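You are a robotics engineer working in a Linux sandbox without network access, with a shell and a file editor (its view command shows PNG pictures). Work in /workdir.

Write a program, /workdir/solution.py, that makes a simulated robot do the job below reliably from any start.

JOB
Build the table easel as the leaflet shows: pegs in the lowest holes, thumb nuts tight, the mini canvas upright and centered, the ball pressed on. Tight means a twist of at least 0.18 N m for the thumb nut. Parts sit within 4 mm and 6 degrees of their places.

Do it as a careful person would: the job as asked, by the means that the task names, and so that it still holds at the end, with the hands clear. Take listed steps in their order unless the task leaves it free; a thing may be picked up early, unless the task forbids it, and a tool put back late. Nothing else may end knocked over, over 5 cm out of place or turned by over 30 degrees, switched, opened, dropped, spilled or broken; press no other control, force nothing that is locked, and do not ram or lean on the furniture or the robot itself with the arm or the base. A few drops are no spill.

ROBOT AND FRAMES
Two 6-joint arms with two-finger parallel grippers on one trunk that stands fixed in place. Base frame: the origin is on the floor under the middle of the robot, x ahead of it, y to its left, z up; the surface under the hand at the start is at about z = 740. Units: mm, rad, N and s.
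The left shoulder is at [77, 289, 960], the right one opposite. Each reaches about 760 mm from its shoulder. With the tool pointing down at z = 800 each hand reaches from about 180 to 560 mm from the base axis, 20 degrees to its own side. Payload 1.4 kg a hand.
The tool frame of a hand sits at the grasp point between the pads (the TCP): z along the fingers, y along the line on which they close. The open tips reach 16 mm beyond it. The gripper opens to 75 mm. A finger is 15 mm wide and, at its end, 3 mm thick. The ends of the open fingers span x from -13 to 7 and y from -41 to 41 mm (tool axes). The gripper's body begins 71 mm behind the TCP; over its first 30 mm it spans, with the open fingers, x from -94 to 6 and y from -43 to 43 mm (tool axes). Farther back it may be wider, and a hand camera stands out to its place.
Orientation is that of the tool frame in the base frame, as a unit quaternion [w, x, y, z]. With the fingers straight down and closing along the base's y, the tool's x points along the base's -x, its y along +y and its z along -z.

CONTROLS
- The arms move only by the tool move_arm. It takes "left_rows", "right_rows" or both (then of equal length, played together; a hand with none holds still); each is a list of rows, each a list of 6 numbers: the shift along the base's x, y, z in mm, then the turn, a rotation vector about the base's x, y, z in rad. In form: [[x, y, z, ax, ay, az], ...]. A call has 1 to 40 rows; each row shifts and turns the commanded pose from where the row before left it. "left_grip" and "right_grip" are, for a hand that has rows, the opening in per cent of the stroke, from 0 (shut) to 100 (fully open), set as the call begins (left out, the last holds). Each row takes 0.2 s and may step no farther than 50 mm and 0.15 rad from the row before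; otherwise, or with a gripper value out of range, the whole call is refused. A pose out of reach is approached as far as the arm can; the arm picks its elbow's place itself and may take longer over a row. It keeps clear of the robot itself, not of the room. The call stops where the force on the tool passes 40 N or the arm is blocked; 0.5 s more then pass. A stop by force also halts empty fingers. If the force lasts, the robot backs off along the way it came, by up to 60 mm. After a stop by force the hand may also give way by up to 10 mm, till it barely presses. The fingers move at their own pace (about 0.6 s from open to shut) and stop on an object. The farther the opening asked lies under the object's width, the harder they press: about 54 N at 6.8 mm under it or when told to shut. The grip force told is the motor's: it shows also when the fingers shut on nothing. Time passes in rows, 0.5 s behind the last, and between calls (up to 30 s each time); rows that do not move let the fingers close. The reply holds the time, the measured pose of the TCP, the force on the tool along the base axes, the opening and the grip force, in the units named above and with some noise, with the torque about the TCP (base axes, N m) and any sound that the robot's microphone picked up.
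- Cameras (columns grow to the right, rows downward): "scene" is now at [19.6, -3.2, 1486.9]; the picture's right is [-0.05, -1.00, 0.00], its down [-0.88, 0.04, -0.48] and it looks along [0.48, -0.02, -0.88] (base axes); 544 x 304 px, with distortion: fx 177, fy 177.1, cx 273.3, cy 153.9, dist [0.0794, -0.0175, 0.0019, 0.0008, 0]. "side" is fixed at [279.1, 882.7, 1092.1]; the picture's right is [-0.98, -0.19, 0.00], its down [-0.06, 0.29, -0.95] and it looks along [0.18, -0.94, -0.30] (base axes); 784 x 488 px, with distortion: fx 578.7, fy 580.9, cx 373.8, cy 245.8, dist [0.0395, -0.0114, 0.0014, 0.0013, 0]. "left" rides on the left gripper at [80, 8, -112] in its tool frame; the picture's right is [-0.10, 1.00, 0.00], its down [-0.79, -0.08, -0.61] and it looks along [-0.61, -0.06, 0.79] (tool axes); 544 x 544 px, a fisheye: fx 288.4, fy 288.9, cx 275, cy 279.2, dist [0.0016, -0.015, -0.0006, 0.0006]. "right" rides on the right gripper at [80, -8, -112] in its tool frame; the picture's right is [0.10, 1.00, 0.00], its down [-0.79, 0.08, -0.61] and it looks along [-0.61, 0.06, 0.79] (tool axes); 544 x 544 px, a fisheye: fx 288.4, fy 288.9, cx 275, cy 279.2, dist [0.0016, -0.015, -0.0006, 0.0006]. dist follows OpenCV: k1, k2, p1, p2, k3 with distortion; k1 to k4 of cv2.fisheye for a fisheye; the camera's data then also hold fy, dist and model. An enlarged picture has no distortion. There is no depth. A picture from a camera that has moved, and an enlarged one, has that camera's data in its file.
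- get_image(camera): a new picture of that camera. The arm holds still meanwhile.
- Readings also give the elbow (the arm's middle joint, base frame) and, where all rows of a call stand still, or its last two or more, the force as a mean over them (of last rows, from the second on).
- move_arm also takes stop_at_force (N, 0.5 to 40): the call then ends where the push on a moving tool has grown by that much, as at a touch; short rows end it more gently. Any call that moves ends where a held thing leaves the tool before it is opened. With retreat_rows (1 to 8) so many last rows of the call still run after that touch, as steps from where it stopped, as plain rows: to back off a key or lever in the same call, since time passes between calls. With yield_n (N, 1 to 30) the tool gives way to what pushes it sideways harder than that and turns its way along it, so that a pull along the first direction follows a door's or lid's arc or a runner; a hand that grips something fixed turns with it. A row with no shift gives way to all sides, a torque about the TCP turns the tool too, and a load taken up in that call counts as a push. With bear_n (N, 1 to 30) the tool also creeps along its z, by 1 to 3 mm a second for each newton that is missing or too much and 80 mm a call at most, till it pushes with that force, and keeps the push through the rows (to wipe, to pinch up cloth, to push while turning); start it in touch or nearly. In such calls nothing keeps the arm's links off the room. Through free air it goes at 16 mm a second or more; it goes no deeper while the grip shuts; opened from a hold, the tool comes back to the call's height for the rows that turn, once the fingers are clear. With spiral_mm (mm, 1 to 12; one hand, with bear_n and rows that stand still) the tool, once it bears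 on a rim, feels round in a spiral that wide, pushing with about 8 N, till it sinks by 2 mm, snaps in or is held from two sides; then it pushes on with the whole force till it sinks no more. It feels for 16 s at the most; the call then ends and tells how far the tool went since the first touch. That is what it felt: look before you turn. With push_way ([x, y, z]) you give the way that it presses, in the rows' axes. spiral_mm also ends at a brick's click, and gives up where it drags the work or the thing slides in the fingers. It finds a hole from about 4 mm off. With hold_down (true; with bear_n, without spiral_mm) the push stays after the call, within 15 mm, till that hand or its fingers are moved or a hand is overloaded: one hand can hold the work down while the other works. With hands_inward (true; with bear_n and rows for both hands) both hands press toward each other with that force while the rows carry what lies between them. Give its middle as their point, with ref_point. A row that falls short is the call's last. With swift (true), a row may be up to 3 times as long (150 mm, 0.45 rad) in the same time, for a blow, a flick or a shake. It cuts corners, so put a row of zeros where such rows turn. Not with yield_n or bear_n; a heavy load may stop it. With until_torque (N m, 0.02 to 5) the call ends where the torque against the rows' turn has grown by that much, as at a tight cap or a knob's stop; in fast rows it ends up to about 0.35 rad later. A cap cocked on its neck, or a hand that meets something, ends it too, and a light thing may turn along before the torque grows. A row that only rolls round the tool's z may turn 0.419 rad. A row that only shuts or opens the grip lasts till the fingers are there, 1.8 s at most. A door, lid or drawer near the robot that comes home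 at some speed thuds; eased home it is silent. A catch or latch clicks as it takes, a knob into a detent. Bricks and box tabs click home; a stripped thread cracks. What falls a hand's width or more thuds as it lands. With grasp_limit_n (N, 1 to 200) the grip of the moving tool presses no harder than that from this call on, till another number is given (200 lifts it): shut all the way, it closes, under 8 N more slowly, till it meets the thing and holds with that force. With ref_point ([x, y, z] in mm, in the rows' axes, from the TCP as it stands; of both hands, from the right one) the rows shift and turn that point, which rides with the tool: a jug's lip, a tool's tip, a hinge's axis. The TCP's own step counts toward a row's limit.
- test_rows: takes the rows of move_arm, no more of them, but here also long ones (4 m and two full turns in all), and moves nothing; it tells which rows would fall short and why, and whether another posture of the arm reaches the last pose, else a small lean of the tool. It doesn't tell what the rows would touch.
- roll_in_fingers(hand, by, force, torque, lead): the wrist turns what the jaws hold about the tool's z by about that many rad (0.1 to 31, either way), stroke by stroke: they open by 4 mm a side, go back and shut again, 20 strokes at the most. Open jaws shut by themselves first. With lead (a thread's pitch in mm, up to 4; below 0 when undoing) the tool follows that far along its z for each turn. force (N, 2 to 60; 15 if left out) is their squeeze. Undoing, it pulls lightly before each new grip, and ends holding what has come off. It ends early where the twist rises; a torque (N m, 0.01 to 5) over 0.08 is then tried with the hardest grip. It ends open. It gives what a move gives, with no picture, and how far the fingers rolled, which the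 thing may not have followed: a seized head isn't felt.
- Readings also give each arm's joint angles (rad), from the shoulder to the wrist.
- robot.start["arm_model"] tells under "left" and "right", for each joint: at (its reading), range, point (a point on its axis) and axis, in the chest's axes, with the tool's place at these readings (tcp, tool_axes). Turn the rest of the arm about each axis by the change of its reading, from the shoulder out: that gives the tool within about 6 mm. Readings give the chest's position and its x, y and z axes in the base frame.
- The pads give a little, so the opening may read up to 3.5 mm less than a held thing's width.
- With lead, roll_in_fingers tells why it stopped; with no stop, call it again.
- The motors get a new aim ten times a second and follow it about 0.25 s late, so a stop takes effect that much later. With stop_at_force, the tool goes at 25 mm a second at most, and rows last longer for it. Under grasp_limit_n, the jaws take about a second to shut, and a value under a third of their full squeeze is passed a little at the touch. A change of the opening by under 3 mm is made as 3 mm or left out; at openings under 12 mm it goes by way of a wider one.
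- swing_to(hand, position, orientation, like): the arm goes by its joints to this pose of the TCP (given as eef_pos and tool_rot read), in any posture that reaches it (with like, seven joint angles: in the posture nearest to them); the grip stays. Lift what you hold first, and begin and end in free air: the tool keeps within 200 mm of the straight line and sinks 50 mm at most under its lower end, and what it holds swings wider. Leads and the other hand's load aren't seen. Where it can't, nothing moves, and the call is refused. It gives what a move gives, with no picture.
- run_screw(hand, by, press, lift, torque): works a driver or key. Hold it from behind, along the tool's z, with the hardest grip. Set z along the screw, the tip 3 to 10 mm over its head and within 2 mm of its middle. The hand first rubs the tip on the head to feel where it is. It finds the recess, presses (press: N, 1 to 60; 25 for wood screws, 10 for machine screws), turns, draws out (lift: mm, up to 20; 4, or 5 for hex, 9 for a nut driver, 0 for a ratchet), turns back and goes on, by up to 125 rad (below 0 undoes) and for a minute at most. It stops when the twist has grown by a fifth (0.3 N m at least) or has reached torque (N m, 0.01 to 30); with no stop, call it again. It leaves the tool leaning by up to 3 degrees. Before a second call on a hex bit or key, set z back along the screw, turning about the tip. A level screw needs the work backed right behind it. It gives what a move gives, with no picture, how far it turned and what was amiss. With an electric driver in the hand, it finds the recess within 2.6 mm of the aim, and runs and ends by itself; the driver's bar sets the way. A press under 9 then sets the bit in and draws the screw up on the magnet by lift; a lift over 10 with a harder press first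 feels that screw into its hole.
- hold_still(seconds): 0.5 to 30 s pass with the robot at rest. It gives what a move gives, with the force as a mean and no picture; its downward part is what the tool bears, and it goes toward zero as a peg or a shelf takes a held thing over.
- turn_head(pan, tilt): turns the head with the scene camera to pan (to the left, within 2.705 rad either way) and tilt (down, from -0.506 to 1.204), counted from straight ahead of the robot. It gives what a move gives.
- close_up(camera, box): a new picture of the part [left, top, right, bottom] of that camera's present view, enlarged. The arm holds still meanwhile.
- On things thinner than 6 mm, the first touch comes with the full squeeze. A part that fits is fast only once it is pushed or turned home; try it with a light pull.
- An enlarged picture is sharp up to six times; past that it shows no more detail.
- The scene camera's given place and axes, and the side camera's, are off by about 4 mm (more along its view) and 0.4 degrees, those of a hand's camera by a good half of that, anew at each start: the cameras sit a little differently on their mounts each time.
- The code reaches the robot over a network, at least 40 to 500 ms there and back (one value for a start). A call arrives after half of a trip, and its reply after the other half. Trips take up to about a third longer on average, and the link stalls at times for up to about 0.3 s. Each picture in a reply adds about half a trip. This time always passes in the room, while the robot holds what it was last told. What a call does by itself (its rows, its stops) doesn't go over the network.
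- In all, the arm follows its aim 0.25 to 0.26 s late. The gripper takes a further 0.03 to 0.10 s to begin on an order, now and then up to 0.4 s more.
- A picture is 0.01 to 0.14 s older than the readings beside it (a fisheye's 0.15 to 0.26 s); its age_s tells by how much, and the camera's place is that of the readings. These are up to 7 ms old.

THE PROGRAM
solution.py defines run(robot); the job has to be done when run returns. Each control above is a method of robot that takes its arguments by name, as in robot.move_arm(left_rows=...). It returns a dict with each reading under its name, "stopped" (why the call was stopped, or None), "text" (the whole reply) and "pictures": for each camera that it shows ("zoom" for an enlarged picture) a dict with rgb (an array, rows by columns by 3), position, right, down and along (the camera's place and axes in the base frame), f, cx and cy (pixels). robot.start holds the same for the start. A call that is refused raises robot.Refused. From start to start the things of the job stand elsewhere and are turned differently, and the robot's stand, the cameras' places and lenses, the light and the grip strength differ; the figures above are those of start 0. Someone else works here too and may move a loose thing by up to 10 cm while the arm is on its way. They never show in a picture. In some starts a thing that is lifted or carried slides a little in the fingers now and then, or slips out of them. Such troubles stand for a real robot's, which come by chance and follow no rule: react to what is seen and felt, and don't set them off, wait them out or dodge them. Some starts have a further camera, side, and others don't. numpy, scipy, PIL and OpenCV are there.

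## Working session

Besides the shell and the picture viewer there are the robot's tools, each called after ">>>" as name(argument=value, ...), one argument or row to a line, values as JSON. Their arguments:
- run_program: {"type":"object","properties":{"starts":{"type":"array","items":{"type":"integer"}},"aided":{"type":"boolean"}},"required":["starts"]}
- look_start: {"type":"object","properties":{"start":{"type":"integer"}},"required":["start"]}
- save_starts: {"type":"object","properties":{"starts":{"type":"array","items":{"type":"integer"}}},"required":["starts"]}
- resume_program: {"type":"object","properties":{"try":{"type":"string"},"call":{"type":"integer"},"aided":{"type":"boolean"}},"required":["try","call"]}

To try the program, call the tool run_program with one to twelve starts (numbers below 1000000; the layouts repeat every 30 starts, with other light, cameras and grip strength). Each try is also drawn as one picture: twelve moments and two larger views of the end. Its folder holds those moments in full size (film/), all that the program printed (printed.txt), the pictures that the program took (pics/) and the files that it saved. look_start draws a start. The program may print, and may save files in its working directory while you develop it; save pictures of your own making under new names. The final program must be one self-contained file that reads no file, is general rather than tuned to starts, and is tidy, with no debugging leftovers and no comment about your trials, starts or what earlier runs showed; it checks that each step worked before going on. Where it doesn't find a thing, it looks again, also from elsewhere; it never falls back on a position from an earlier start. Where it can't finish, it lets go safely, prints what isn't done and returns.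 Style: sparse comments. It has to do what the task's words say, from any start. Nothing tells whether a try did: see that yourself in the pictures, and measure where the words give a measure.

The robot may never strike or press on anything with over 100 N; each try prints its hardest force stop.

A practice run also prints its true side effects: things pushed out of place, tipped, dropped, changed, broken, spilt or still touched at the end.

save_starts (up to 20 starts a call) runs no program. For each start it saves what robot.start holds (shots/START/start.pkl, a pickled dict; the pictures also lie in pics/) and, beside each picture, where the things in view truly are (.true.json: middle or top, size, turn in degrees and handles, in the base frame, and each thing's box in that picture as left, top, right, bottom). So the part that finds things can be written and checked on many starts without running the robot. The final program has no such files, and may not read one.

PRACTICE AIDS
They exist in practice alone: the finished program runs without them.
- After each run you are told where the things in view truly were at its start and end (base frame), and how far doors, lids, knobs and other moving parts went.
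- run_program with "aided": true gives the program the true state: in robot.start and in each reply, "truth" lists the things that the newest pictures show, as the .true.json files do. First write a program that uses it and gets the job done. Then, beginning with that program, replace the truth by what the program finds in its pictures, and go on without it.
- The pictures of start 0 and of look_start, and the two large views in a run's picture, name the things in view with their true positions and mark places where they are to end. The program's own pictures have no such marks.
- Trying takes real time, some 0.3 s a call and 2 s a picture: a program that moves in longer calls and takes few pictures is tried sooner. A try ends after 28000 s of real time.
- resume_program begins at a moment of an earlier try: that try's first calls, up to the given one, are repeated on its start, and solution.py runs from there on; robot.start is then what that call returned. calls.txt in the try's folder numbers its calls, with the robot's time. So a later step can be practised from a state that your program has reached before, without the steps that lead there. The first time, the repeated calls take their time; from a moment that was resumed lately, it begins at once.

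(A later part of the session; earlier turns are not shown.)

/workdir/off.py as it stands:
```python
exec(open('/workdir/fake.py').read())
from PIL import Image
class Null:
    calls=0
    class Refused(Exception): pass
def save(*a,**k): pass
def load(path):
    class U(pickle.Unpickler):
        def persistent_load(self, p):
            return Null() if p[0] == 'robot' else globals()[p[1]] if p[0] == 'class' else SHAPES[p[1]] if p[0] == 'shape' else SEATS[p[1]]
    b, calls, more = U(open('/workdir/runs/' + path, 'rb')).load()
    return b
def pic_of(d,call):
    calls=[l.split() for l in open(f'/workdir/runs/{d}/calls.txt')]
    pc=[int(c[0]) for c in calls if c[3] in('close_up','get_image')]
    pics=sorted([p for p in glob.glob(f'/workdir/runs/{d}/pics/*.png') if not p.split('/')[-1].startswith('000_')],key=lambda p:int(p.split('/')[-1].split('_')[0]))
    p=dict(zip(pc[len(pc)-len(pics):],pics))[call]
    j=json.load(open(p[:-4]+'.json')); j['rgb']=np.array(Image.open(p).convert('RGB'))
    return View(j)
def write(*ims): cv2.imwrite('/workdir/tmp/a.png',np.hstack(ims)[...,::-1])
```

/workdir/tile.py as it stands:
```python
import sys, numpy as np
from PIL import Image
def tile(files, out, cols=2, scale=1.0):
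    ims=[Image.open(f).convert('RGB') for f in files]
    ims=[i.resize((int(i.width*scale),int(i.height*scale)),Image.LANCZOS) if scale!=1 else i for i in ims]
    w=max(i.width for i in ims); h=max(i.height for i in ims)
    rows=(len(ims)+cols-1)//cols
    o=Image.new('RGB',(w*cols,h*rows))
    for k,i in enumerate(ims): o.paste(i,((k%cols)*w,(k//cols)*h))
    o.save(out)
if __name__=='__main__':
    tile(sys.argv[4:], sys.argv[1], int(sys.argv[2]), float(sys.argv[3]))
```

```bash
cd /workdir && cat src/e_parts.py src/i_grips.py
```

```text
# ---------------------------------------------------------------- the kit and the gripper

TABLE = 740.0
BEAM = shift(0, -22.67, 45) @ turn(EX, -10 * DEG)
SOCKET_X, SOCKET_DEPTH = 65.0, 24.0
LEDGE_HOLES, CLAMP_HOLE = 13.7, 13.0
BALL_RINGS = (-50.3, -25, 0, 30, 60, 88)


def eased_box(xs, ys, zs, c=0.8):
    corners = np.array([(x, y, z) for x in xs for y in ys for z in zs], float)
    return [p - np.sign(p - corners.mean(0)) * c * (1 - e) for p in corners for e in np.eye(3)]


def kit_shapes():
    base = Shape(WOOD).box((-105, 105), (-17, 17), (-30, 0), T=BEAM).slot(11.25, 6.25, BEAM)
    base.solid(eased_box((-83.3, 83.3), (57.7, 79.4), (5.5, 18.5)), smooth=0.5)
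    ledge = Shape(WOOD).box((-110, 110), (-0.8, 28), (0, 20)).box((-110, 110), (-28, -0.8), (0, 12))
    ledge.box((-110, 110), (-28, -22), (12, 19.6)).slot(11.9, 6.85, shift(0, LEDGE_HOLES, 20))
    rail = Shape(WOOD).box((-85, 85), (-14.5, 14.5), (0, 16)).slot(11.85, 6.7, shift(0, 0, 16))
    clamp = Shape(WOOD).box((-25, 25), (-29, 29), (7, 27)).slot(11.7, 6.6, shift(0, CLAMP_HOLE, 27))
    clamp.slot(11.7, 6.6, shift(0, CLAMP_HOLE, 7) @ turn(EX, math.pi))
    upright = Shape(WOOD).bar([(6.5, 6.5, 0), (8, 8, 3.1), (8, 8, 145), (6.8, 6.8, 148.4)], smooth=0.8)
    upright.lathe([(2.8, 148.4), (2.8, 176)], n=12, tint=STEEL)
    holder = Shape(BLUE).box((-110, 110), (-10, 10), (0, 6), seen=False)
    for k in (-1, 1):
        base.solid(eased_box((k * 83.3, k * 105), (-87.4, 87.4), (3.8, 20.6)), smooth=0.5)
        base.slot(8.25, 8.25, BEAM @ shift(k * SOCKET_X))
        ledge.slot(8.8, 8.8, shift(k * SOCKET_X, LEDGE_HOLES, 20))
        rail.slot(3.7, 3.7, shift(k * SOCKET_X, 0, 16))
        clamp.box((-25, 25), (k * 23.2, k * 29), (0, 7))
        holder.box((-110, 110), (k * 10, k * 35), (0, 30))
        for z in (42, 62, 82):
            upright.bore(3, shift(0, k * 8, z) @ turn(EX, -k * math.pi / 2))
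    mast = Shape(BROWN).bar([(8.1, 3.5, 0), (11, 6, 7), (11, 6, 245.8), (9.4, 4.4, 247.5)], smooth=0.8)
    mast.lathe([(3.9, 247.5), (3.9, 256)], n=16)
    peg = Shape(RED).lathe([(7, 0), (7, 13.2)]).lathe([(2.75, 13.2), (2.75, 35), (1.7, 38)], n=16)
    nut = Shape(BRASS).lathe([(12.7, 4.2), (12.7, 13.3), (12, 14)], n=24, smooth=0.8)
    nut.lathe([(7.7, 0), (7.7, 4.2)]).bore(3.2, shift(0, 0, 14))
    ball = Shape(RED).lathe([(13 * math.cos(a), 10 + 13 * math.sin(a)) for a in np.radians(BALL_RINGS)], n=24)
    ball.bore(4, turn(EX, math.pi))
    canvas = Shape(WHITE).box((-100, 100), (-8.9, 8.9), (0, 150)).box((-68.5, 68.5), (9, 9.05), (31.5, 118.5))
    for k, tint in ((-1, BLUE), (1, WOOD)):
        canvas.box((-100, 100), (k * 8.9, k * 9), (0, 150), tint=tint, seen=False)
    block = Shape(BLUE).box((-40, 40), (-20, 20), (0, 30))
    shapes = dict(base=base, upright=upright, peg=peg, ledge=ledge, rail=rail, nut=nut, mast=mast, canvas=canvas,
                  clamp=clamp, ball=ball, holder=holder, block=block)
    return {name: s.done() for name, s in shapes.items()}


def finger_shape(gap, sides=(-1, 1), end=3):
    sections = [(15.95, -6, 0.3, 3.3), (-8.9, -25.4, 0.4, 7.55), (-41.5, -57.6, 3.4, 21.3), (-57, -98, 3.4, 24)]
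    s = Shape(BLACK)
    for k in sides:
        for i in range(end):
            s.solid([(x, k * (gap / 2 + y), z) for z, rear, inner, outer in sections[i:i + 2]
                     for x in (rear, 5.7) for y in (inner, outer)], smooth=-1, seen=i < 2)
    return s.done()


def hand_cloud():
    """Balls that cover the gripper: centres, their shift per mm of opening, and radii."""
    body = Shape(BLACK).box((-90, 2), (-40, 40), (-83, -62)).box((-87, -77), (-7, 7), (-105, -83))
    body.lathe([(25, -185), (25, -83)], T=shift(-44)).box((-20, 80), (-5, 5), (-123, -121))
    body.box((79, 95), (-14, 14), (-126, -108))
    pieces = [(body.done().cloud(14), 0, 7)]
    for k in (-1, 1):
        whole = finger_shape(0, [k]).cloud(12)
        pieces += [(finger_shape(0, [k], 1).cloud(6), k, 0), (whole[whole[:, 2] < -12], k, 1.5)]
    return (np.vstack([p for p, _, _ in pieces]), np.concatenate([np.full(len(p), k / 2) for p, k, _ in pieces]),
            np.concatenate([np.full(len(p), float(r)) for p, _, r in pieces]))


SHAPES = kit_shapes()
CLOUDS = {name: s.cloud(max(7.0, s.radius / 9)) for name, s in SHAPES.items()}
HAND_BODY = Shape(BLACK).box((-98, 7), (-45, 45), (-90, -57)).lathe([(31, -230), (31, -90)], n=8, T=shift(-44)).done()
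HAND_POINTS, HAND_SLIDE, HAND_RADII = hand_cloud()


# ---------------------------------------------------------------- where parts are held and where they go

PAD = 8.0
ALL_ROUND = [rot(EZ * a) @ EY for a in np.arange(12) * math.pi / 12]

# Pad point, closing direction, width and dislike, all in the part's own axes.
GRIPS = {
    "base": [(apply(BEAM, (x, 0, -9)), BEAM[:3, 1], 34, abs(x) / 30) for x in (-35, 0, 35)]
    + [((k * 94, 15, 13), EX, 22, 4) for k in (-1, 1)] + [((0, 68.5, 12), EY, 22, 4)],
    "upright": [((0, 0, z), y, 16, (z - 72) / 60) for z in (72, 95, 125) for y in (EX, EY)],
    "peg": [((0, 0, z), y, 14, 0) for z in (3, 6.5) for y in ALL_ROUND[::2]] + [((0, 0, 19), EZ, 38, 3)],
    "ledge": [((x, 0, 12), EY, 56, (x / 36) ** 2) for x in (-90, -44, 0, 44, 90)]
    + [((x, 15, 10), EZ, 20, 2) for x in (-40, 0, 40)],
    "rail": [((x, 0, 8), y, w, abs(x) / 30) for x in (-55, -25, 0, 25, 55) for y, w in ((EY, 29), (EZ, 16))],
    "nut": [((0, 0, z), y, 26, (11 - z) / 2) for z in (7, 11) for y in ALL_ROUND] + [((0, 0, 7), EZ, 14, 2)],
    "mast": [((0, 0, z), y, w, abs(z - 128) / 60) for z in (128, 185, 210) for y, w in ((EX, 22), (EY, 12))],
    "canvas": [((x, 0, 133), EY, 18, abs(x) / 35) for x in (-80, -55, -33, 0, 33, 55, 80)],
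    "clamp": [((0, y, 19), EX, 50, (y / 24) ** 2) for y in (-23, -12, 0, 12, 23)]
    + [((x, 0, 19), EY, 58, 1 + abs(x) / 18) for x in (-18, 0, 18)] + [((0, -12, 17), EZ, 20, 2)],
    "ball": [((0, 0, 11), y, 26, 0) for y in ALL_ROUND],
}


def clears_table(T):
    behind_tips = HAND_POINTS[:, 2] < -12
    return table_gaps(HAND_POINTS[behind_tips], HAND_RADII[behind_tips], T) > 3


def grips_for(thing, rough):
    """Tool poses in the part's axes as the fingers come in and once they are shut, with widths and dislikes."""
    T = thing.world()
    down, found = -T[2, :3], []
    skews, pitches = [(0, 0)], np.arange(-8, 9) * 7.5
    if rough:
        pitches = np.r_[pitches, np.outer((-1, 1), (41, 47.5, 50, 52, 55)).ravel()]
        skews += [(k * a, 0) for k in (-1, 1) for a in (12, 24, 32, 40, 47)[:5 if thing.kind == "canvas" else 2]]
        skews += [(0, k * 22) for k in (-1, 1) if thing.kind != "canvas"]
    for point, y, width, dislike in GRIPS[thing.kind]:
        if abs(down @ y) > 0.3:
            continue
        z = unit(down - (down @ y) * np.asarray(y))
        for pitch in pitches * DEG:
            for k in (-1, 1):
                shut = frame(point, rot(np.asarray(y) * pitch) @ z, k * np.asarray(y))
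                for lean, twist in skews:
                    skew = pose(R=rot(np.cross(y, z) * lean * DEG) @ rot(z * twist * DEG))
                    coming = shift(*point) @ skew @ inv(shift(*point)) @ shut
                    found.append((coming, shut, width, dislike + abs(pitch) + (abs(lean) + abs(twist)) / 5))
    if not found:
        raise Trouble(f"the {thing.kind} lies so that it can't be taken")
    coming, shut, width, dislike = (np.array(v) for v in zip(*found))
    tips = [(x, y, PAD) for x in (-6, 6) for y in (-1, 1)] * np.c_[np.ones(len(width)), width / 2 + 6,
                                                                   np.ones(len(width))][:, None]
    lowest = apply(T @ coming, tips)[..., 2].min(1) - TABLE
    back = np.maximum(0, 2 - lowest) / np.maximum(-(T @ coming)[:, 2, 2], 0.1)
    for G in (coming, shut):
        G[:, :3, 3] -= G[:, :3, 2] * (PAD + back[:, None])
    ok = (back < 9) & clears_table(T @ coming)
    return coming[ok], shut[ok], width[ok], (dislike + back / 4)[ok]


# How far beside its mouth a part still goes in, and how far it may stand out once it is home.
CAPTURE = dict(upright=1.7, peg=1.3, ledge=2, rail=1.1, nut=1, mast=2.5, canvas=1.6, clamp=2, ball=1.2)
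HIGHEST = dict(upright=1.6, peg=1.9, ledge=2, rail=1.6, nut=2.5, mast=2, canvas=2.2, clamp=2.5, ball=2.5)


class Seat:
    """A part's place on the easel: its equivalent poses in the beam's axes, and the straight way in.

    mouths are the distances from the seat at which its leading point (beam axes, when seated) enters something;
    play is how loosely it sits, about that point; tell is how far from there a camera best sees whether it is home.
    """

    def __init__(self, kind, T, turns, lead, mouths, play, travel=None, out=EZ, side=0):
        self.kind, self.lead, self.mouths, self.play = kind, np.array(lead, float), mouths, play
        self.travel, self.out, self.side, self.capture = travel or mouths[0], out, side, CAPTURE[kind]
        self.span, self.tell = 110 if kind in ("ledge", "rail", "canvas") else 0, 230 if kind == "mast" else 10
        self.details = (-SOCKET_X, SOCKET_X) if kind == "rail" else ()
        self.poses = np.array([T @ turn(EZ, 2 * math.pi * i / turns) for i in range(turns)])
        stops = np.linspace(0, self.travel + 8, max(4, int(self.travel / 22) + 1))
        self.ways = np.stack([moved(self.poses, out * s) for s in stops], 1)

    def runs(self, shut, width):
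        """The different runs of the tool (beam axes) for these grips, a grip of each, and the run by grip and pose."""
        grip, way = np.indices((len(shut), len(self.poses))).reshape(2, -1)
        first, which = distinct(np.c_[(self.poses[way] @ shut[grip]).reshape(-1, 16), width[grip]])
        return self.ways[way[first]] @ shut[grip[first], None], grip[first], which.reshape(len(shut), -1)


def easel_seats():
    hole, shoulder, stud, dowel = (z - SOCKET_DEPTH for z in (42, 148.4, 176, 256))
    ledge, rail_top, foot = hole + 7, shoulder + 16, -SOCKET_DEPTH
    sides = list(enumerate((-SOCKET_X, SOCKET_X)))
    return ([Seat("upright", shift(x, 0, foot), 2, (x, 0, foot), [SOCKET_DEPTH], (0.15, 0.15, 0.4, 0.7, 0.7, 1), side=i)
             for i, x in sides]
            + [Seat("peg", shift(x, -21.2, hole) @ turn(EX, -math.pi / 2), 36, (x, 16.8, hole), [24.8],
                    (0.3, 0.3, 1.5, 1.5, 1.5, 0), out=-EY, side=i) for i, x in sides]
            + [Seat("ledge", shift(0, -LEDGE_HOLES, ledge), 1, (0, 0, ledge), [shoulder - ledge],
                    (0.7, 0.7, 0.7, 2.5, 0.4, 0.5), stud - ledge),
               Seat("rail", shift(0, 0, shoulder), 2, (0, 0, shoulder), [stud - shoulder],
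                    (1.2, 1.5, 0.4, 1, 0.3, 0.7))]
            + [Seat("nut", shift(x, 0, rail_top), 24, (x, 0, rail_top), [stud - rail_top],
                    (1, 1.5, 1.5, 1, 1, 0), side=i) for i, x in sides]
            + [Seat("mast", shift(0, 0, foot), 2, (0, 0, foot), [z - foot for z in (rail_top, ledge + 20, 0)],
                    (0.2, 0.2, 0.5, 0.6, 0.5, 0.8)),
               Seat("canvas", shift(0, -25.7, ledge + 12), 1, (0, -25.7, ledge + 12), [8], (2, 1.5, 0.6, 2, 0.3, 0.7)),
               Seat("clamp", shift(0, -CLAMP_HOLE, ledge + 155), 1, (0, 0, ledge + 162), [dowel - 8.5 - ledge - 162, 7],
                    (1.5, 2, 1.5, 2, 1, 2), dowel - ledge - 155),
               Seat("ball", shift(0, 0, dowel - 8.5), 24, (0, 0, dowel - 8.5), [8.5], (1.5, 2, 1.5, 0, 0, 0))])


SEATS = easel_seats()
```

```bash
cd /workdir && python tile.py tmp/a.png 1 1.0 runs/061_start118/w088.jpg runs/061_start118/w089.jpg
```

```text
(no output)
```

View /workdir/tmp/a.png

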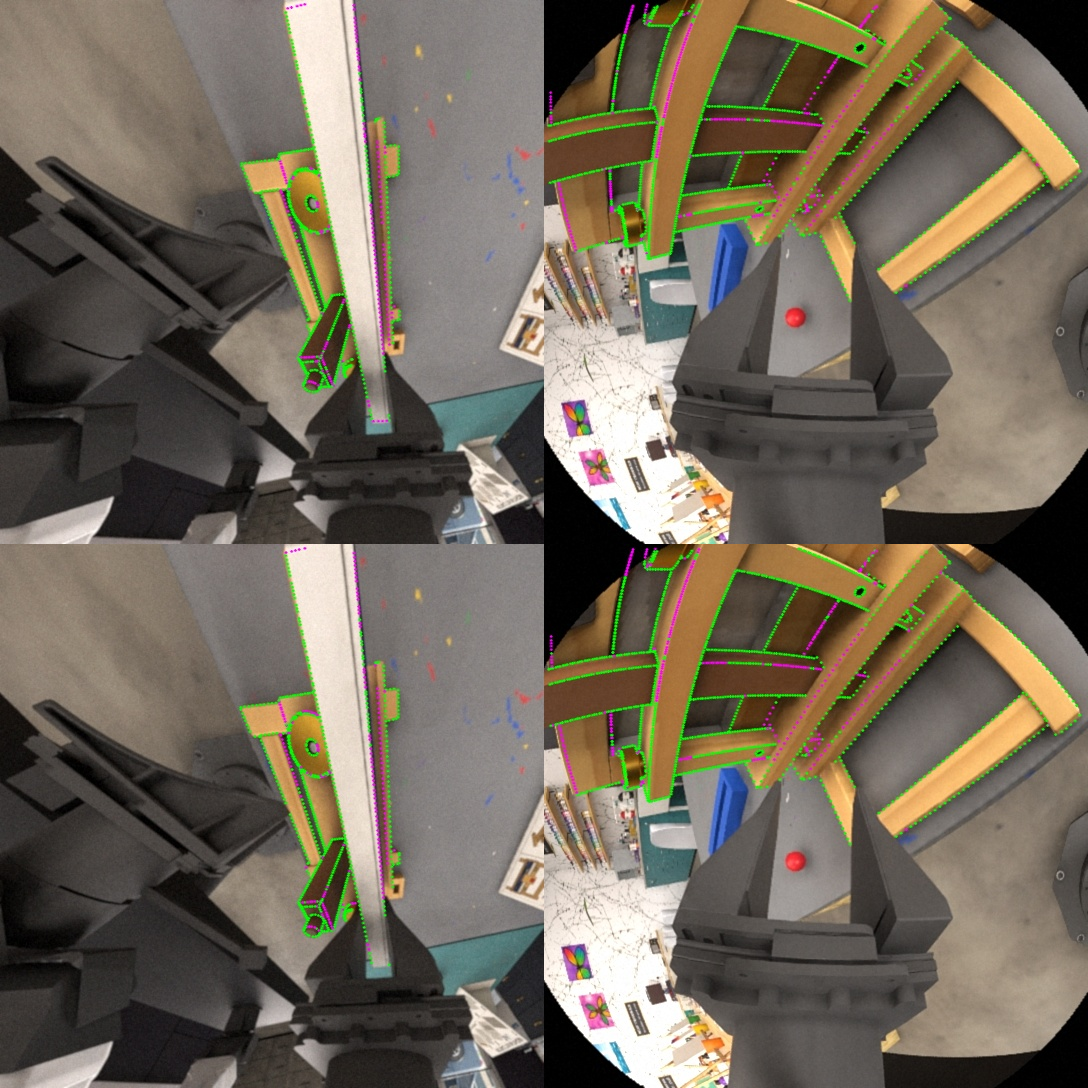

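```bash
cd /workdir && ls runs/061_start114/pics | sed -n '/^7[01]/p' | head -40; sed -n 706,726p runs/061_start114/calls.txt; cat src/j_bench.py
```

```text
703_zoom.json
703_zoom.png
706_zoom.json
706_zoom.png
710_left.json
710_left.png
712_left.json
712_left.png
716_left.json
716_left.png
719_left.json
719_left.png
706 1746.4 s close_up
707 1753.9 s move_arm
708 1763.4 s move_arm
709 1765.5 s move_arm
710 1765.8 s get_image
711 1768.0 s move_arm
712 1768.3 s get_image
713 1770.7 s move_arm
714 1774.3 s move_arm
715 1776.4 s move_arm
716 1779.9 s move_arm
717 1782.0 s move_arm
718 1784.6 s move_arm
719 1785.0 s get_image
720 1793.9 s move_arm
721 1794.3 s get_image
722 1802.4 s move_arm
723 1802.8 s get_image
724 1803.3 s close_up
725 1805.4 s move_arm
726 1806.9 s move_arm


# ---------------------------------------------------------------- the workbench as the robot knows it

class Trouble(Exception):
    pass


def lying_play(T, across, angle):
    """Play of a thing that can only slide and spin on the table."""
    return np.kron(np.eye(2), T[:3, :3].T)[:, [0, 1, 5]] * (across, across, angle * DEG)


def new_thing(kind, T, across=3.0, angle=2.0):
    thing = Node(T, shape=SHAPES[kind]).put(T, play=lying_play(T, across, angle))
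    thing.kind, thing.doubted, thing.fallen, thing.taken_from = kind, False, False, T
    return thing


def middle(thing):
    return apply(thing.world(), thing.shape.centre)


class Bench:
    def __init__(self, robot):
        self.robot, self.things, self.fixtures, self.reserved, self.failed_grips = robot, [], [], [], []
        self.edge = self.ends = self.head = self.tiles = self.overview_views = self.holder_home = None
        self.arms = [Arm(robot, hand) for hand in SIDE]
        self.rng, self.dropped, self.aligned = np.random.default_rng(1), set(), False

    def of_kind(self, kind):
        return [t for t in self.things if t.kind == kind]

    def base(self):
        return self.of_kind("base")[0]

    def other(self, arm):
        return self.arms[1 - self.arms.index(arm)]

    def space(self, arm, gap=None):
        load = None if arm.held is None else (arm.held.kind, arm.held.local())
        return Space(arm, self.other(arm), self.things + self.fixtures, arm.gap if gap is None else gap, load)

    def go(self, arm, q, gap=None, margins=(25, 12, 5)):
        space = self.space(arm, None if gap is None else max(gap, arm.gap))
        for margin in margins:
            corners = space.route(q, margin)
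            if corners:
                arm.follow(corners, gap)
                if arm.stopped:
                    raise Trouble(f"the {arm.hand} arm was stopped: {arm.stopped}")
                return
        raise Trouble(f"no free way for the {arm.hand} arm")

    def park(self, arm):
        if np.abs(arm.q - PARKED - arm.offset).max() > 0.1:
            self.go(arm, PARKED + arm.offset)

    def hands(self):
        return [part for arm in self.arms for part in (arm.fingers, arm.body)]

    def fit(self, views, targets, reach, rounds=3):
        return Fit(views, targets, self.things + self.hands(), reach, rounds)

    def in_sight(self, view, things):
        seen = apply(inv(view.node.world()), [middle(t) for t in things])
        return [t for t, p in zip(things, seen) if p[2] > 0.62 * norm(p) and norm(p) < 550]

    def aim_camera(self, arm):
        """Finds how the camera sits on its mount from where the fingers show."""
        view = arm.full_view
        for _ in range(3):
            fit = Fit([view], [arm.fingers], reach=11, rounds=4)
            if fit.quality(arm.fingers) > 0.7:
                fit.keep(arm.lens)
                break
            arm.lens.x[:] = 0
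            arm.follow([PARKED + self.rng.uniform(-0.4, 0.4) * np.eye(6)[5]])
            view = arm.snap()
            arm.tool.loosen()
        arm.lens.loosen()

    def viewpoints(self, arm, point, count, near, far, rise=1.0):
        """Random joint angles from which the hand's camera sees the point."""
        rng = self.rng
        away = np.c_[rng.normal(size=(count, 2)), np.full(count, rise)]
        away /= norm(away, axis=1, keepdims=True)
        angles = np.c_[np.arctan2(-away[:, 1], -away[:, 0]), np.arccos(-away[:, 2]), rng.uniform(0, 7, count)]
        aside = np.c_[-rng.uniform(0.25, 0.6, count), rng.uniform(-0.4, 0.4, count)]
        C = np.tile(np.eye(4), (count, 1, 1))
        C[:, :3, :3] = (Rotation.from_euler("ZYZ", angles) * Rotation.from_euler("XY", aside)).as_matrix()
        C[:, :3, 3] = point + away * rng.uniform(near, far, (count, 1))
        q, room = arm.joints(C @ inv(arm.lens.T))
        return q[room > 0.15]

    def calibrate(self, arm):
        """Learns the arm's errors by looking at the larger parts from the most telling postures."""
        marks = [t for t in self.things if t.kind in ("base", "ledge", "rail", "mast", "upright")]
        good = bad = 0
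        for _ in range(20):
            handy = min(marks, key=lambda t: self.rng.uniform(0, 250) - SIDE[arm.hand] * middle(t)[1])
            mark = self.base() if good < 5 else handy
            q = self.viewpoints(arm, middle(mark), 500, 220, 380)[:60]
            q = q[self.space(arm).gaps(q) >= FAR] if len(q) else q
            if not len(q):
                continue
            J = arm.slopes(q) / (np.sqrt(np.diag(SCATTER)))[:, None]
            gain = np.linalg.slogdet(np.eye(6) + J @ arm.cov @ np.swapaxes(J, 1, 2))[1]
            self.go(arm, q[np.argmax(gain - 0.6 * np.abs(q - arm.q).max(1))], margins=(FAR - 1, 30))
            view = arm.snap()
            doubt = 4 * math.sqrt(np.trace(arm.tool.play[:3] @ arm.tool.play[:3].T)) + 3
            self.fit([view], [mark], min(45, 1.5 * doubt), 2)
            seen = self.in_sight(view, self.things)
            fit = self.fit([view], seen, 7)
            log("calibrate", arm.hand, mark.kind, round(doubt, 1), [(t.kind, round(float(fit.quality(t)), 2)) for t in seen],
                arm.tool.play @ arm.tool.x / MM_DEG)
            if fit.quality(mark) > 0.6:
                for t in seen:
                    if t.x.size and fit.quality(t) > 0.6:
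                        fit.keep(t)
                arm.learn(fit)
                good += 1
            else:
                bad += 1
            for t in seen:
                t.x[:] = 0
            if good == 8 or bad == 3:
                break
        if good < 3 + bad:
            raise Trouble(f"the {arm.hand} hand's camera doesn't find the parts where the head saw them")
        self.park(arm)
```

View /workdir/runs/061_start114/w086.jpg

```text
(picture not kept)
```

```bash
cd /workdir && python tile.py tmp/a.png 4 0.7 runs/061_start114/pics/710_left.png runs/061_start114/pics/712_left.png runs/061_start114/pics/719_left.png runs/061_start114/pics/721_left.png; cat src/g_arm.py | sed -n 1,189p
```

```text
# ---------------------------------------------------------------- an arm and the errors of its readings

# Shift and turn of the arm's foot and of its tool, joint offsets, and joint sag per N m.
ERROR_MEAN = np.r_[np.zeros(18), np.array([0, 0.03, 0.02, 0.33, 1.1, 0]) * DEG]
ERROR_SPREAD = np.r_[(12, 6, 6, 1, 1.5, 1.5) * MM_DEG, (1.3, 1.3, 1.3, 0.3, 0.3, 1) * MM_DEG,
                     np.array([1.3, 1, 0.7, 4.5, 1.3, 1.3, 0, 0.03, 0.04, 0.12, 0.25, 0]) * DEG]
SCATTER = np.diag(((0.6, 0.6, 0.6, 0.12, 0.12, 0.15) * MM_DEG) ** 2)
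BACKLASH = 0.11 * DEG
LINK_WEIGHTS = np.array([14.4, 9.6, 4.6, 3.9, 6.9])
PARKED = np.array([-0.7, 0, 1.5, 1.4, 1.57, 0])
STILL = [0.0] * 6
OCTAHEDRON = np.vstack([np.eye(3), -np.eye(3)])


def weight_torques(hand, q):
    P, A, T = chain(hand, q)
    centres = np.concatenate([(P[..., 1:4, :] + P[..., 2:5, :]) / 2, P[..., 4:5, :], apply(T, [(-40, 0, -80)])], -2)
    carried = np.triu(np.ones((6, 5)), -1) * LINK_WEIGHTS
    lever = (carried @ centres - carried.sum(1)[:, None] * P) / 1000
    return lever[..., 0] * A[..., 1] - lever[..., 1] * A[..., 0]


class Arm:
    """Moves one arm in true coordinates; its error model is learnt from what its camera sees."""

    def __init__(self, robot, hand):
        self.robot, self.hand = robot, hand
        self.slack, self.q_read = 0.0, np.delete(robot.start[hand + "_joint angles"], 2)
        self.tool, self.held = Node(np.eye(4)), None
        self.fingers, self.body = Node(np.eye(4), self.tool), Node(np.eye(4), self.tool, HAND_BODY)
        self.forget()
        self.take(robot.start)
        self.aim, self.aim_votes = self.read, 5
        self.full_view = View(robot.start["pictures"][hand])
        self.lens = Node(inv(self.read) @ self.full_view.T, self.tool, play=[2, 2, 3.3, 0.25, 0.25, 0.25])
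        self.full_view.node = self.lens

    def forget(self):
        self.x, self.cov, self.sightings = np.zeros(24), np.eye(24), []
        self.foot, self.tip, self.offset, self.sag = self._unpack(self.x)
        self.bias, self.bias_at = np.zeros(6), np.zeros(6)
        self._locate()

    def _unpack(self, x):
        p, root = ERROR_MEAN + ERROR_SPREAD * x, shift(60, 300 * SIDE[self.hand], 960)
        return root @ pose(p[:3], rot(p[3:6])) @ inv(root), pose(p[6:9], rot(p[9:12])), p[12:18], p[18:]

    def model(self, q_read, x):
        foot, tip, offset, sag = self._unpack(x)
        return foot @ chain(self.hand, q_read + offset + sag * weight_torques(self.hand, q_read))[2] @ tip

    def slopes(self, q_read):
        T = self.model(q_read, self.x)
        return np.stack([gap_between(T, self.model(q_read, self.x + 1e-3 * e)) * 1e3 for e in np.eye(24)], -1)

    def links(self, q):
        P, A, T = chain(self.hand, q)
        return apply(self.foot, P), A @ self.foot[:3, :3].T, self.foot @ T @ self.tip

    def joints(self, T):
        """True joint angles for true tool poses, and the room left to the limits."""
        return joints_for(self.hand, inv(self.foot) @ T @ inv(self.tip), self.offset)

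    def _bias(self, q):
        return self.bias * math.exp(-((q - self.bias_at) ** 2).sum() / 0.5)

    def _locate(self):
        self.q = self.q_read + self.offset + self.sag * weight_torques(self.hand, self.q_read)
        self.q[0] += self.slack
        self.T = stepped(self.links(self.q)[2], self._bias(self.q))
        self.tool.put(self.T)

    def take(self, reply):
        self.read = from_reading(reply[self.hand + "_eef_pos"], reply[self.hand + "_tool_rot"])
        q, told = joints_for(self.hand, self.read)[0], np.delete(reply[self.hand + "_joint angles"], 2)
        q = q if np.abs(q - told).max() < 0.2 else told
        self.slack = float(np.clip(self.slack - (q[0] - self.q_read[0]), -BACKLASH, BACKLASH))
        self.q_read = q
        self._locate()
        self.gap = reply[self.hand + "_finger_gap"]
        self.stopped = reply["stopped"] or ("out of reach" if "out of reach" in reply["text"] else None)
        self.force = np.array(reply.get(self.hand + "_mean force", reply[self.hand + "_wrist_force"]))
        self.fingers.shape = finger_shape(self.gap)
        return reply

    def snap(self, points=None):
        """A picture from the hand, enlarged around the given points; the tool is left loose for fitting."""
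        box = points is not None and self.full_view.box_around(apply(inv(self.lens.world()), points))
        if box:
            view = View(self.robot.close_up(camera=self.hand, box=box)["pictures"]["zoom"])
        else:
            view = View(self.robot.get_image(camera=self.hand)["pictures"][self.hand])
        view.node = self.lens
        self.loosen()
        return view

    def loosen(self):
        J, own = self.slopes(self._q_taut()), np.kron(np.eye(2), self.T[:3, :3].T)
        self.tool.put(self.T, play=own @ np.linalg.cholesky(J @ self.cov @ J.T + 2 * SCATTER))

    def _q_taut(self):
        return self.q_read + self.slack * np.eye(6)[0]

    def learn(self, fit, lasting=True):
        """Takes over the tool pose found by a fit, and refines the error model with it."""
        T, tool = self.tool.world(), self.tool
        if lasting:
            inverse = np.linalg.inv(fit.own_cov(tool))
            spread = np.linalg.inv(inverse - 0.98 * np.eye(6))
            play = np.kron(np.eye(2), tool.T[:3, :3]) @ tool.play
            weight = np.linalg.inv(np.linalg.cholesky(play @ spread @ play.T + SCATTER))
            self.sightings.append((self._q_taut(), stepped(tool.T, play @ spread @ inverse @ tool.x), weight))
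            self._refit()
        self.bias = np.zeros(6)
        self._locate()
        self.bias, self.bias_at = gap_between(self.T, T), self.q
        self._locate()

    def _refit(self):
        q, seen, weight = (np.array(v) for v in zip(*self.sightings))
        for _ in range(3):
            r = (weight @ gap_between(self.model(q, self.x), seen)[..., None])[..., 0]
            trust = 1 / np.sqrt(1 + (r ** 2).sum(1) / 30)
            trust[-1] = max(trust[-1], len(q) < 4)
            J, r = (weight @ self.slopes(q) * trust[:, None, None]).reshape(-1, 24), (r * trust[:, None]).ravel()
            self.cov = np.linalg.inv(J.T @ J + np.eye(24))
            self.x = self.x + self.cov @ (J.T @ r - self.x)
        self.foot, self.tip, self.offset, self.sag = self._unpack(self.x)

    def _rows(self, qs):
        q_read = qs - self.offset - self.sag * weight_torques(self.hand, qs - self.offset)
        slack, last = self.slack, self.q[0]
        for q, row in zip(qs, q_read):
            slack, last = float(np.clip(slack - 2 * (q[0] - last), -BACKLASH, BACKLASH)), q[0]
            row[0] -= slack
        poses = np.concatenate([self.aim[None], chain(self.hand, q_read)[2]])
        rows = []
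        for d in gap_between(poses[:-1], poses[1:]):
            n = int(max(norm(d[:3]) / 45, norm(d[3:]) / 0.14)) + 1
            rows += [list(d / n)] * n
        return rows

    def play(self, rows, gap=None, trust=0.15, pushing=None, **options):
        """Runs rows and tracks where the command brings the arm to rest.

        trust is the weight of the last reading, which tells nothing along a direction of pushing.
        """
        if gap is not None:
            options[self.hand + "_grip"] = float(np.clip(gap / 0.75, 0, 100))
        for i in range(0, len(rows), 40):
            reply = self.take(self.robot.move_arm(**{self.hand + "_rows": rows[i:i + 40]}, **options))
            if self.stopped or "bear_n" in options:
                self.lose_aim()
                return reply
            for row in rows[i:i + 40]:
                self.aim = stepped(self.aim, np.array(row))
        if trust and np.any(rows):
            self.aim_votes += 1
            d = gap_between(self.aim, self.read)
            if pushing is not None:
                d[:3] -= (d[:3] @ pushing) * pushing
            self.aim = stepped(self.aim, d * max(trust, 1 / self.aim_votes))
        return reply

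    def lose_aim(self):
        self.aim, self.aim_votes = self.read, 0

    def follow(self, corners, gap=None):
        qs, last = [], self.q
        for q in corners:
            n = int(np.abs(q - last).max() / 0.07) + 2
            ease = np.linspace(0, 1, n + 1)[1:]
            qs += [last + (q - last) * (0.5 * t + 0.5 * t * t * (3 - 2 * t)) for t in ease] + [q]
            last = q
        return self.play(self._rows(np.array(qs)) + [STILL], gap)

    def trace(self, poses, rest=2, wait=0, **options):
        """Moves through true tool poses, with rows of standing still before and after."""
        poses = np.array([stepped(P, -self._bias(q)) for P, q in zip(poses, self.joints(poses)[0])])
        return self.play([STILL] * wait + self._rows(self.joints(poses)[0]) + [STILL] * rest, **options)

    def slide(self, T, step=12.0, rest=2, **options):
        d = gap_between(self.T, T)
        return self.trace(line(self.T, T, int(max(norm(d[:3]), 300 * norm(d[3:])) / step) + 1)[1:], rest, **options)

    def set_gap(self, gap, **options):
        return self.play([STILL] * 4, gap, **options)Traceback (most recent call last):
  File "/workdir/tile.py", line 12, in <module>
    tile(sys.argv[4:], sys.argv[1], int(sys.argv[2]), float(sys.argv[3]))
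    ~~~~^^^^^^^^^^^^^^^^^^^^^^^^^^^^^^^^^^^^^^^^^^^^^^^^^^^^^^^^^^^^^^^^^
  File "/workdir/tile.py", line 4, in tile
    ims=[Image.open(f).convert('RGB') for f in files]
         ~~~~~~~~~~^^^
    fp = builtins.open(filename, "rb")
FileNotFoundError: [Errno 2] No such file or directory: 'runs/061_start114/pics/721_left.png'
```

View /workdir/tmp/a.png

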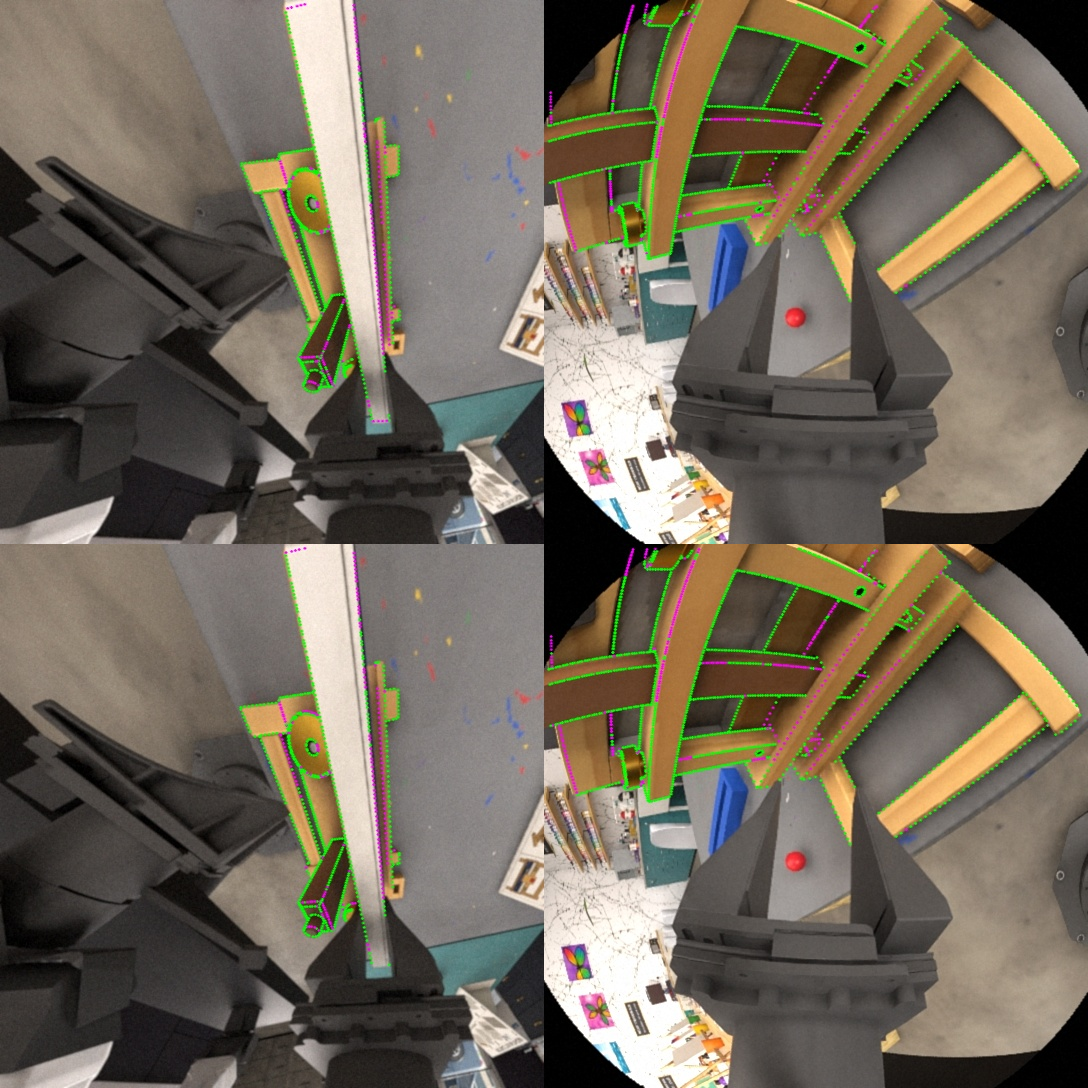

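```bash
cd /workdir && ls runs/061_start114/pics | sed -n '/^7[12]/p' | grep png | tr '\n' ' '; python tile.py tmp/a.png 4 0.7 runs/061_start114/pics/710_left.png runs/061_start114/pics/712_left.png runs/061_start114/pics/716_left.png runs/061_start114/pics/719_left.png
```

```text
710_left.png 712_left.png 716_left.png 719_left.png 721_zoom.png 722_zoom.png 726_zoom.png 727_zoom.png 729_zoom.png 
```

View /workdir/tmp/a.png

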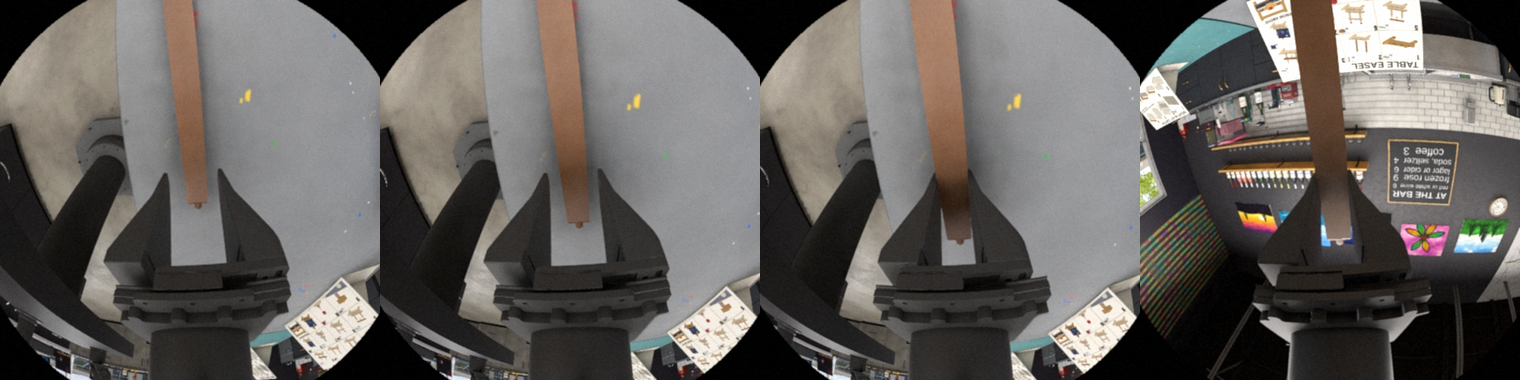

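```bash
cd /workdir && cat calls.py; python calls.py runs/061_start114 4 400 710 712 719 721
```

```text
import pickle, glob, json, sys
exec(open('/workdir/off.py').read())
d=sys.argv[1]; cols=int(sys.argv[2]); size=int(sys.argv[3])
ims=[cv2.resize(pic_of(d,int(c)).rgb,(size,size),interpolation=cv2.INTER_AREA) for c in sys.argv[4:]]
while len(ims)%cols: ims.append(ims[0]*0)
write(np.vstack([np.hstack(ims[i:i+cols]) for i in range(0,len(ims),cols)]))Traceback (most recent call last):
  File "/workdir/calls.py", line 4, in <module>
    ims=[cv2.resize(pic_of(d,int(c)).rgb,(size,size),interpolation=cv2.INTER_AREA) for c in sys.argv[4:]]
                    ~~~~~~^^^^^^^^^^
  File "<string>", line 14, in pic_of
FileNotFoundError: [Errno 2] No such file or directory: '/workdir/runs/runs/061_start114/calls.txt'
```

View /workdir/tmp/a.png

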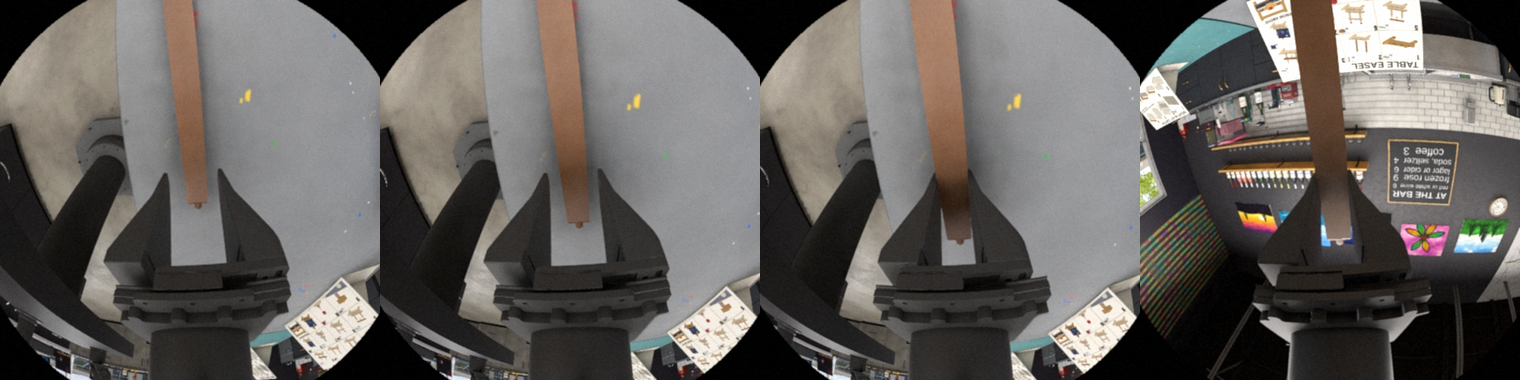

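```bash
cd /workdir && cat off.py; python calls.py 061_start114 4 400 710 712 719 721
```

```text
exec(open('/workdir/fake.py').read())
from PIL import Image
class Null:
    calls=0
    class Refused(Exception): pass
def save(*a,**k): pass
def load(path):
    class U(pickle.Unpickler):
        def persistent_load(self, p):
            return Null() if p[0] == 'robot' else globals()[p[1]] if p[0] == 'class' else SHAPES[p[1]] if p[0] == 'shape' else SEATS[p[1]]
    b, calls, more = U(open('/workdir/runs/' + path, 'rb')).load()
    return b
def pic_of(d,call):
    calls=[l.split() for l in open(f'/workdir/runs/{d}/calls.txt')]
    pc=[int(c[0]) for c in calls if c[3] in('close_up','get_image')]
    pics=sorted([p for p in glob.glob(f'/workdir/runs/{d}/pics/*.png') if not p.split('/')[-1].startswith('000_')],key=lambda p:int(p.split('/')[-1].split('_')[0]))
    p=dict(zip(pc[len(pc)-len(pics):],pics))[call]
    j=json.load(open(p[:-4]+'.json')); j['rgb']=np.array(Image.open(p).convert('RGB'))
    return View(j)
def write(*ims): cv2.imwrite('/workdir/tmp/a.png',np.hstack(ims)[...,::-1])
```

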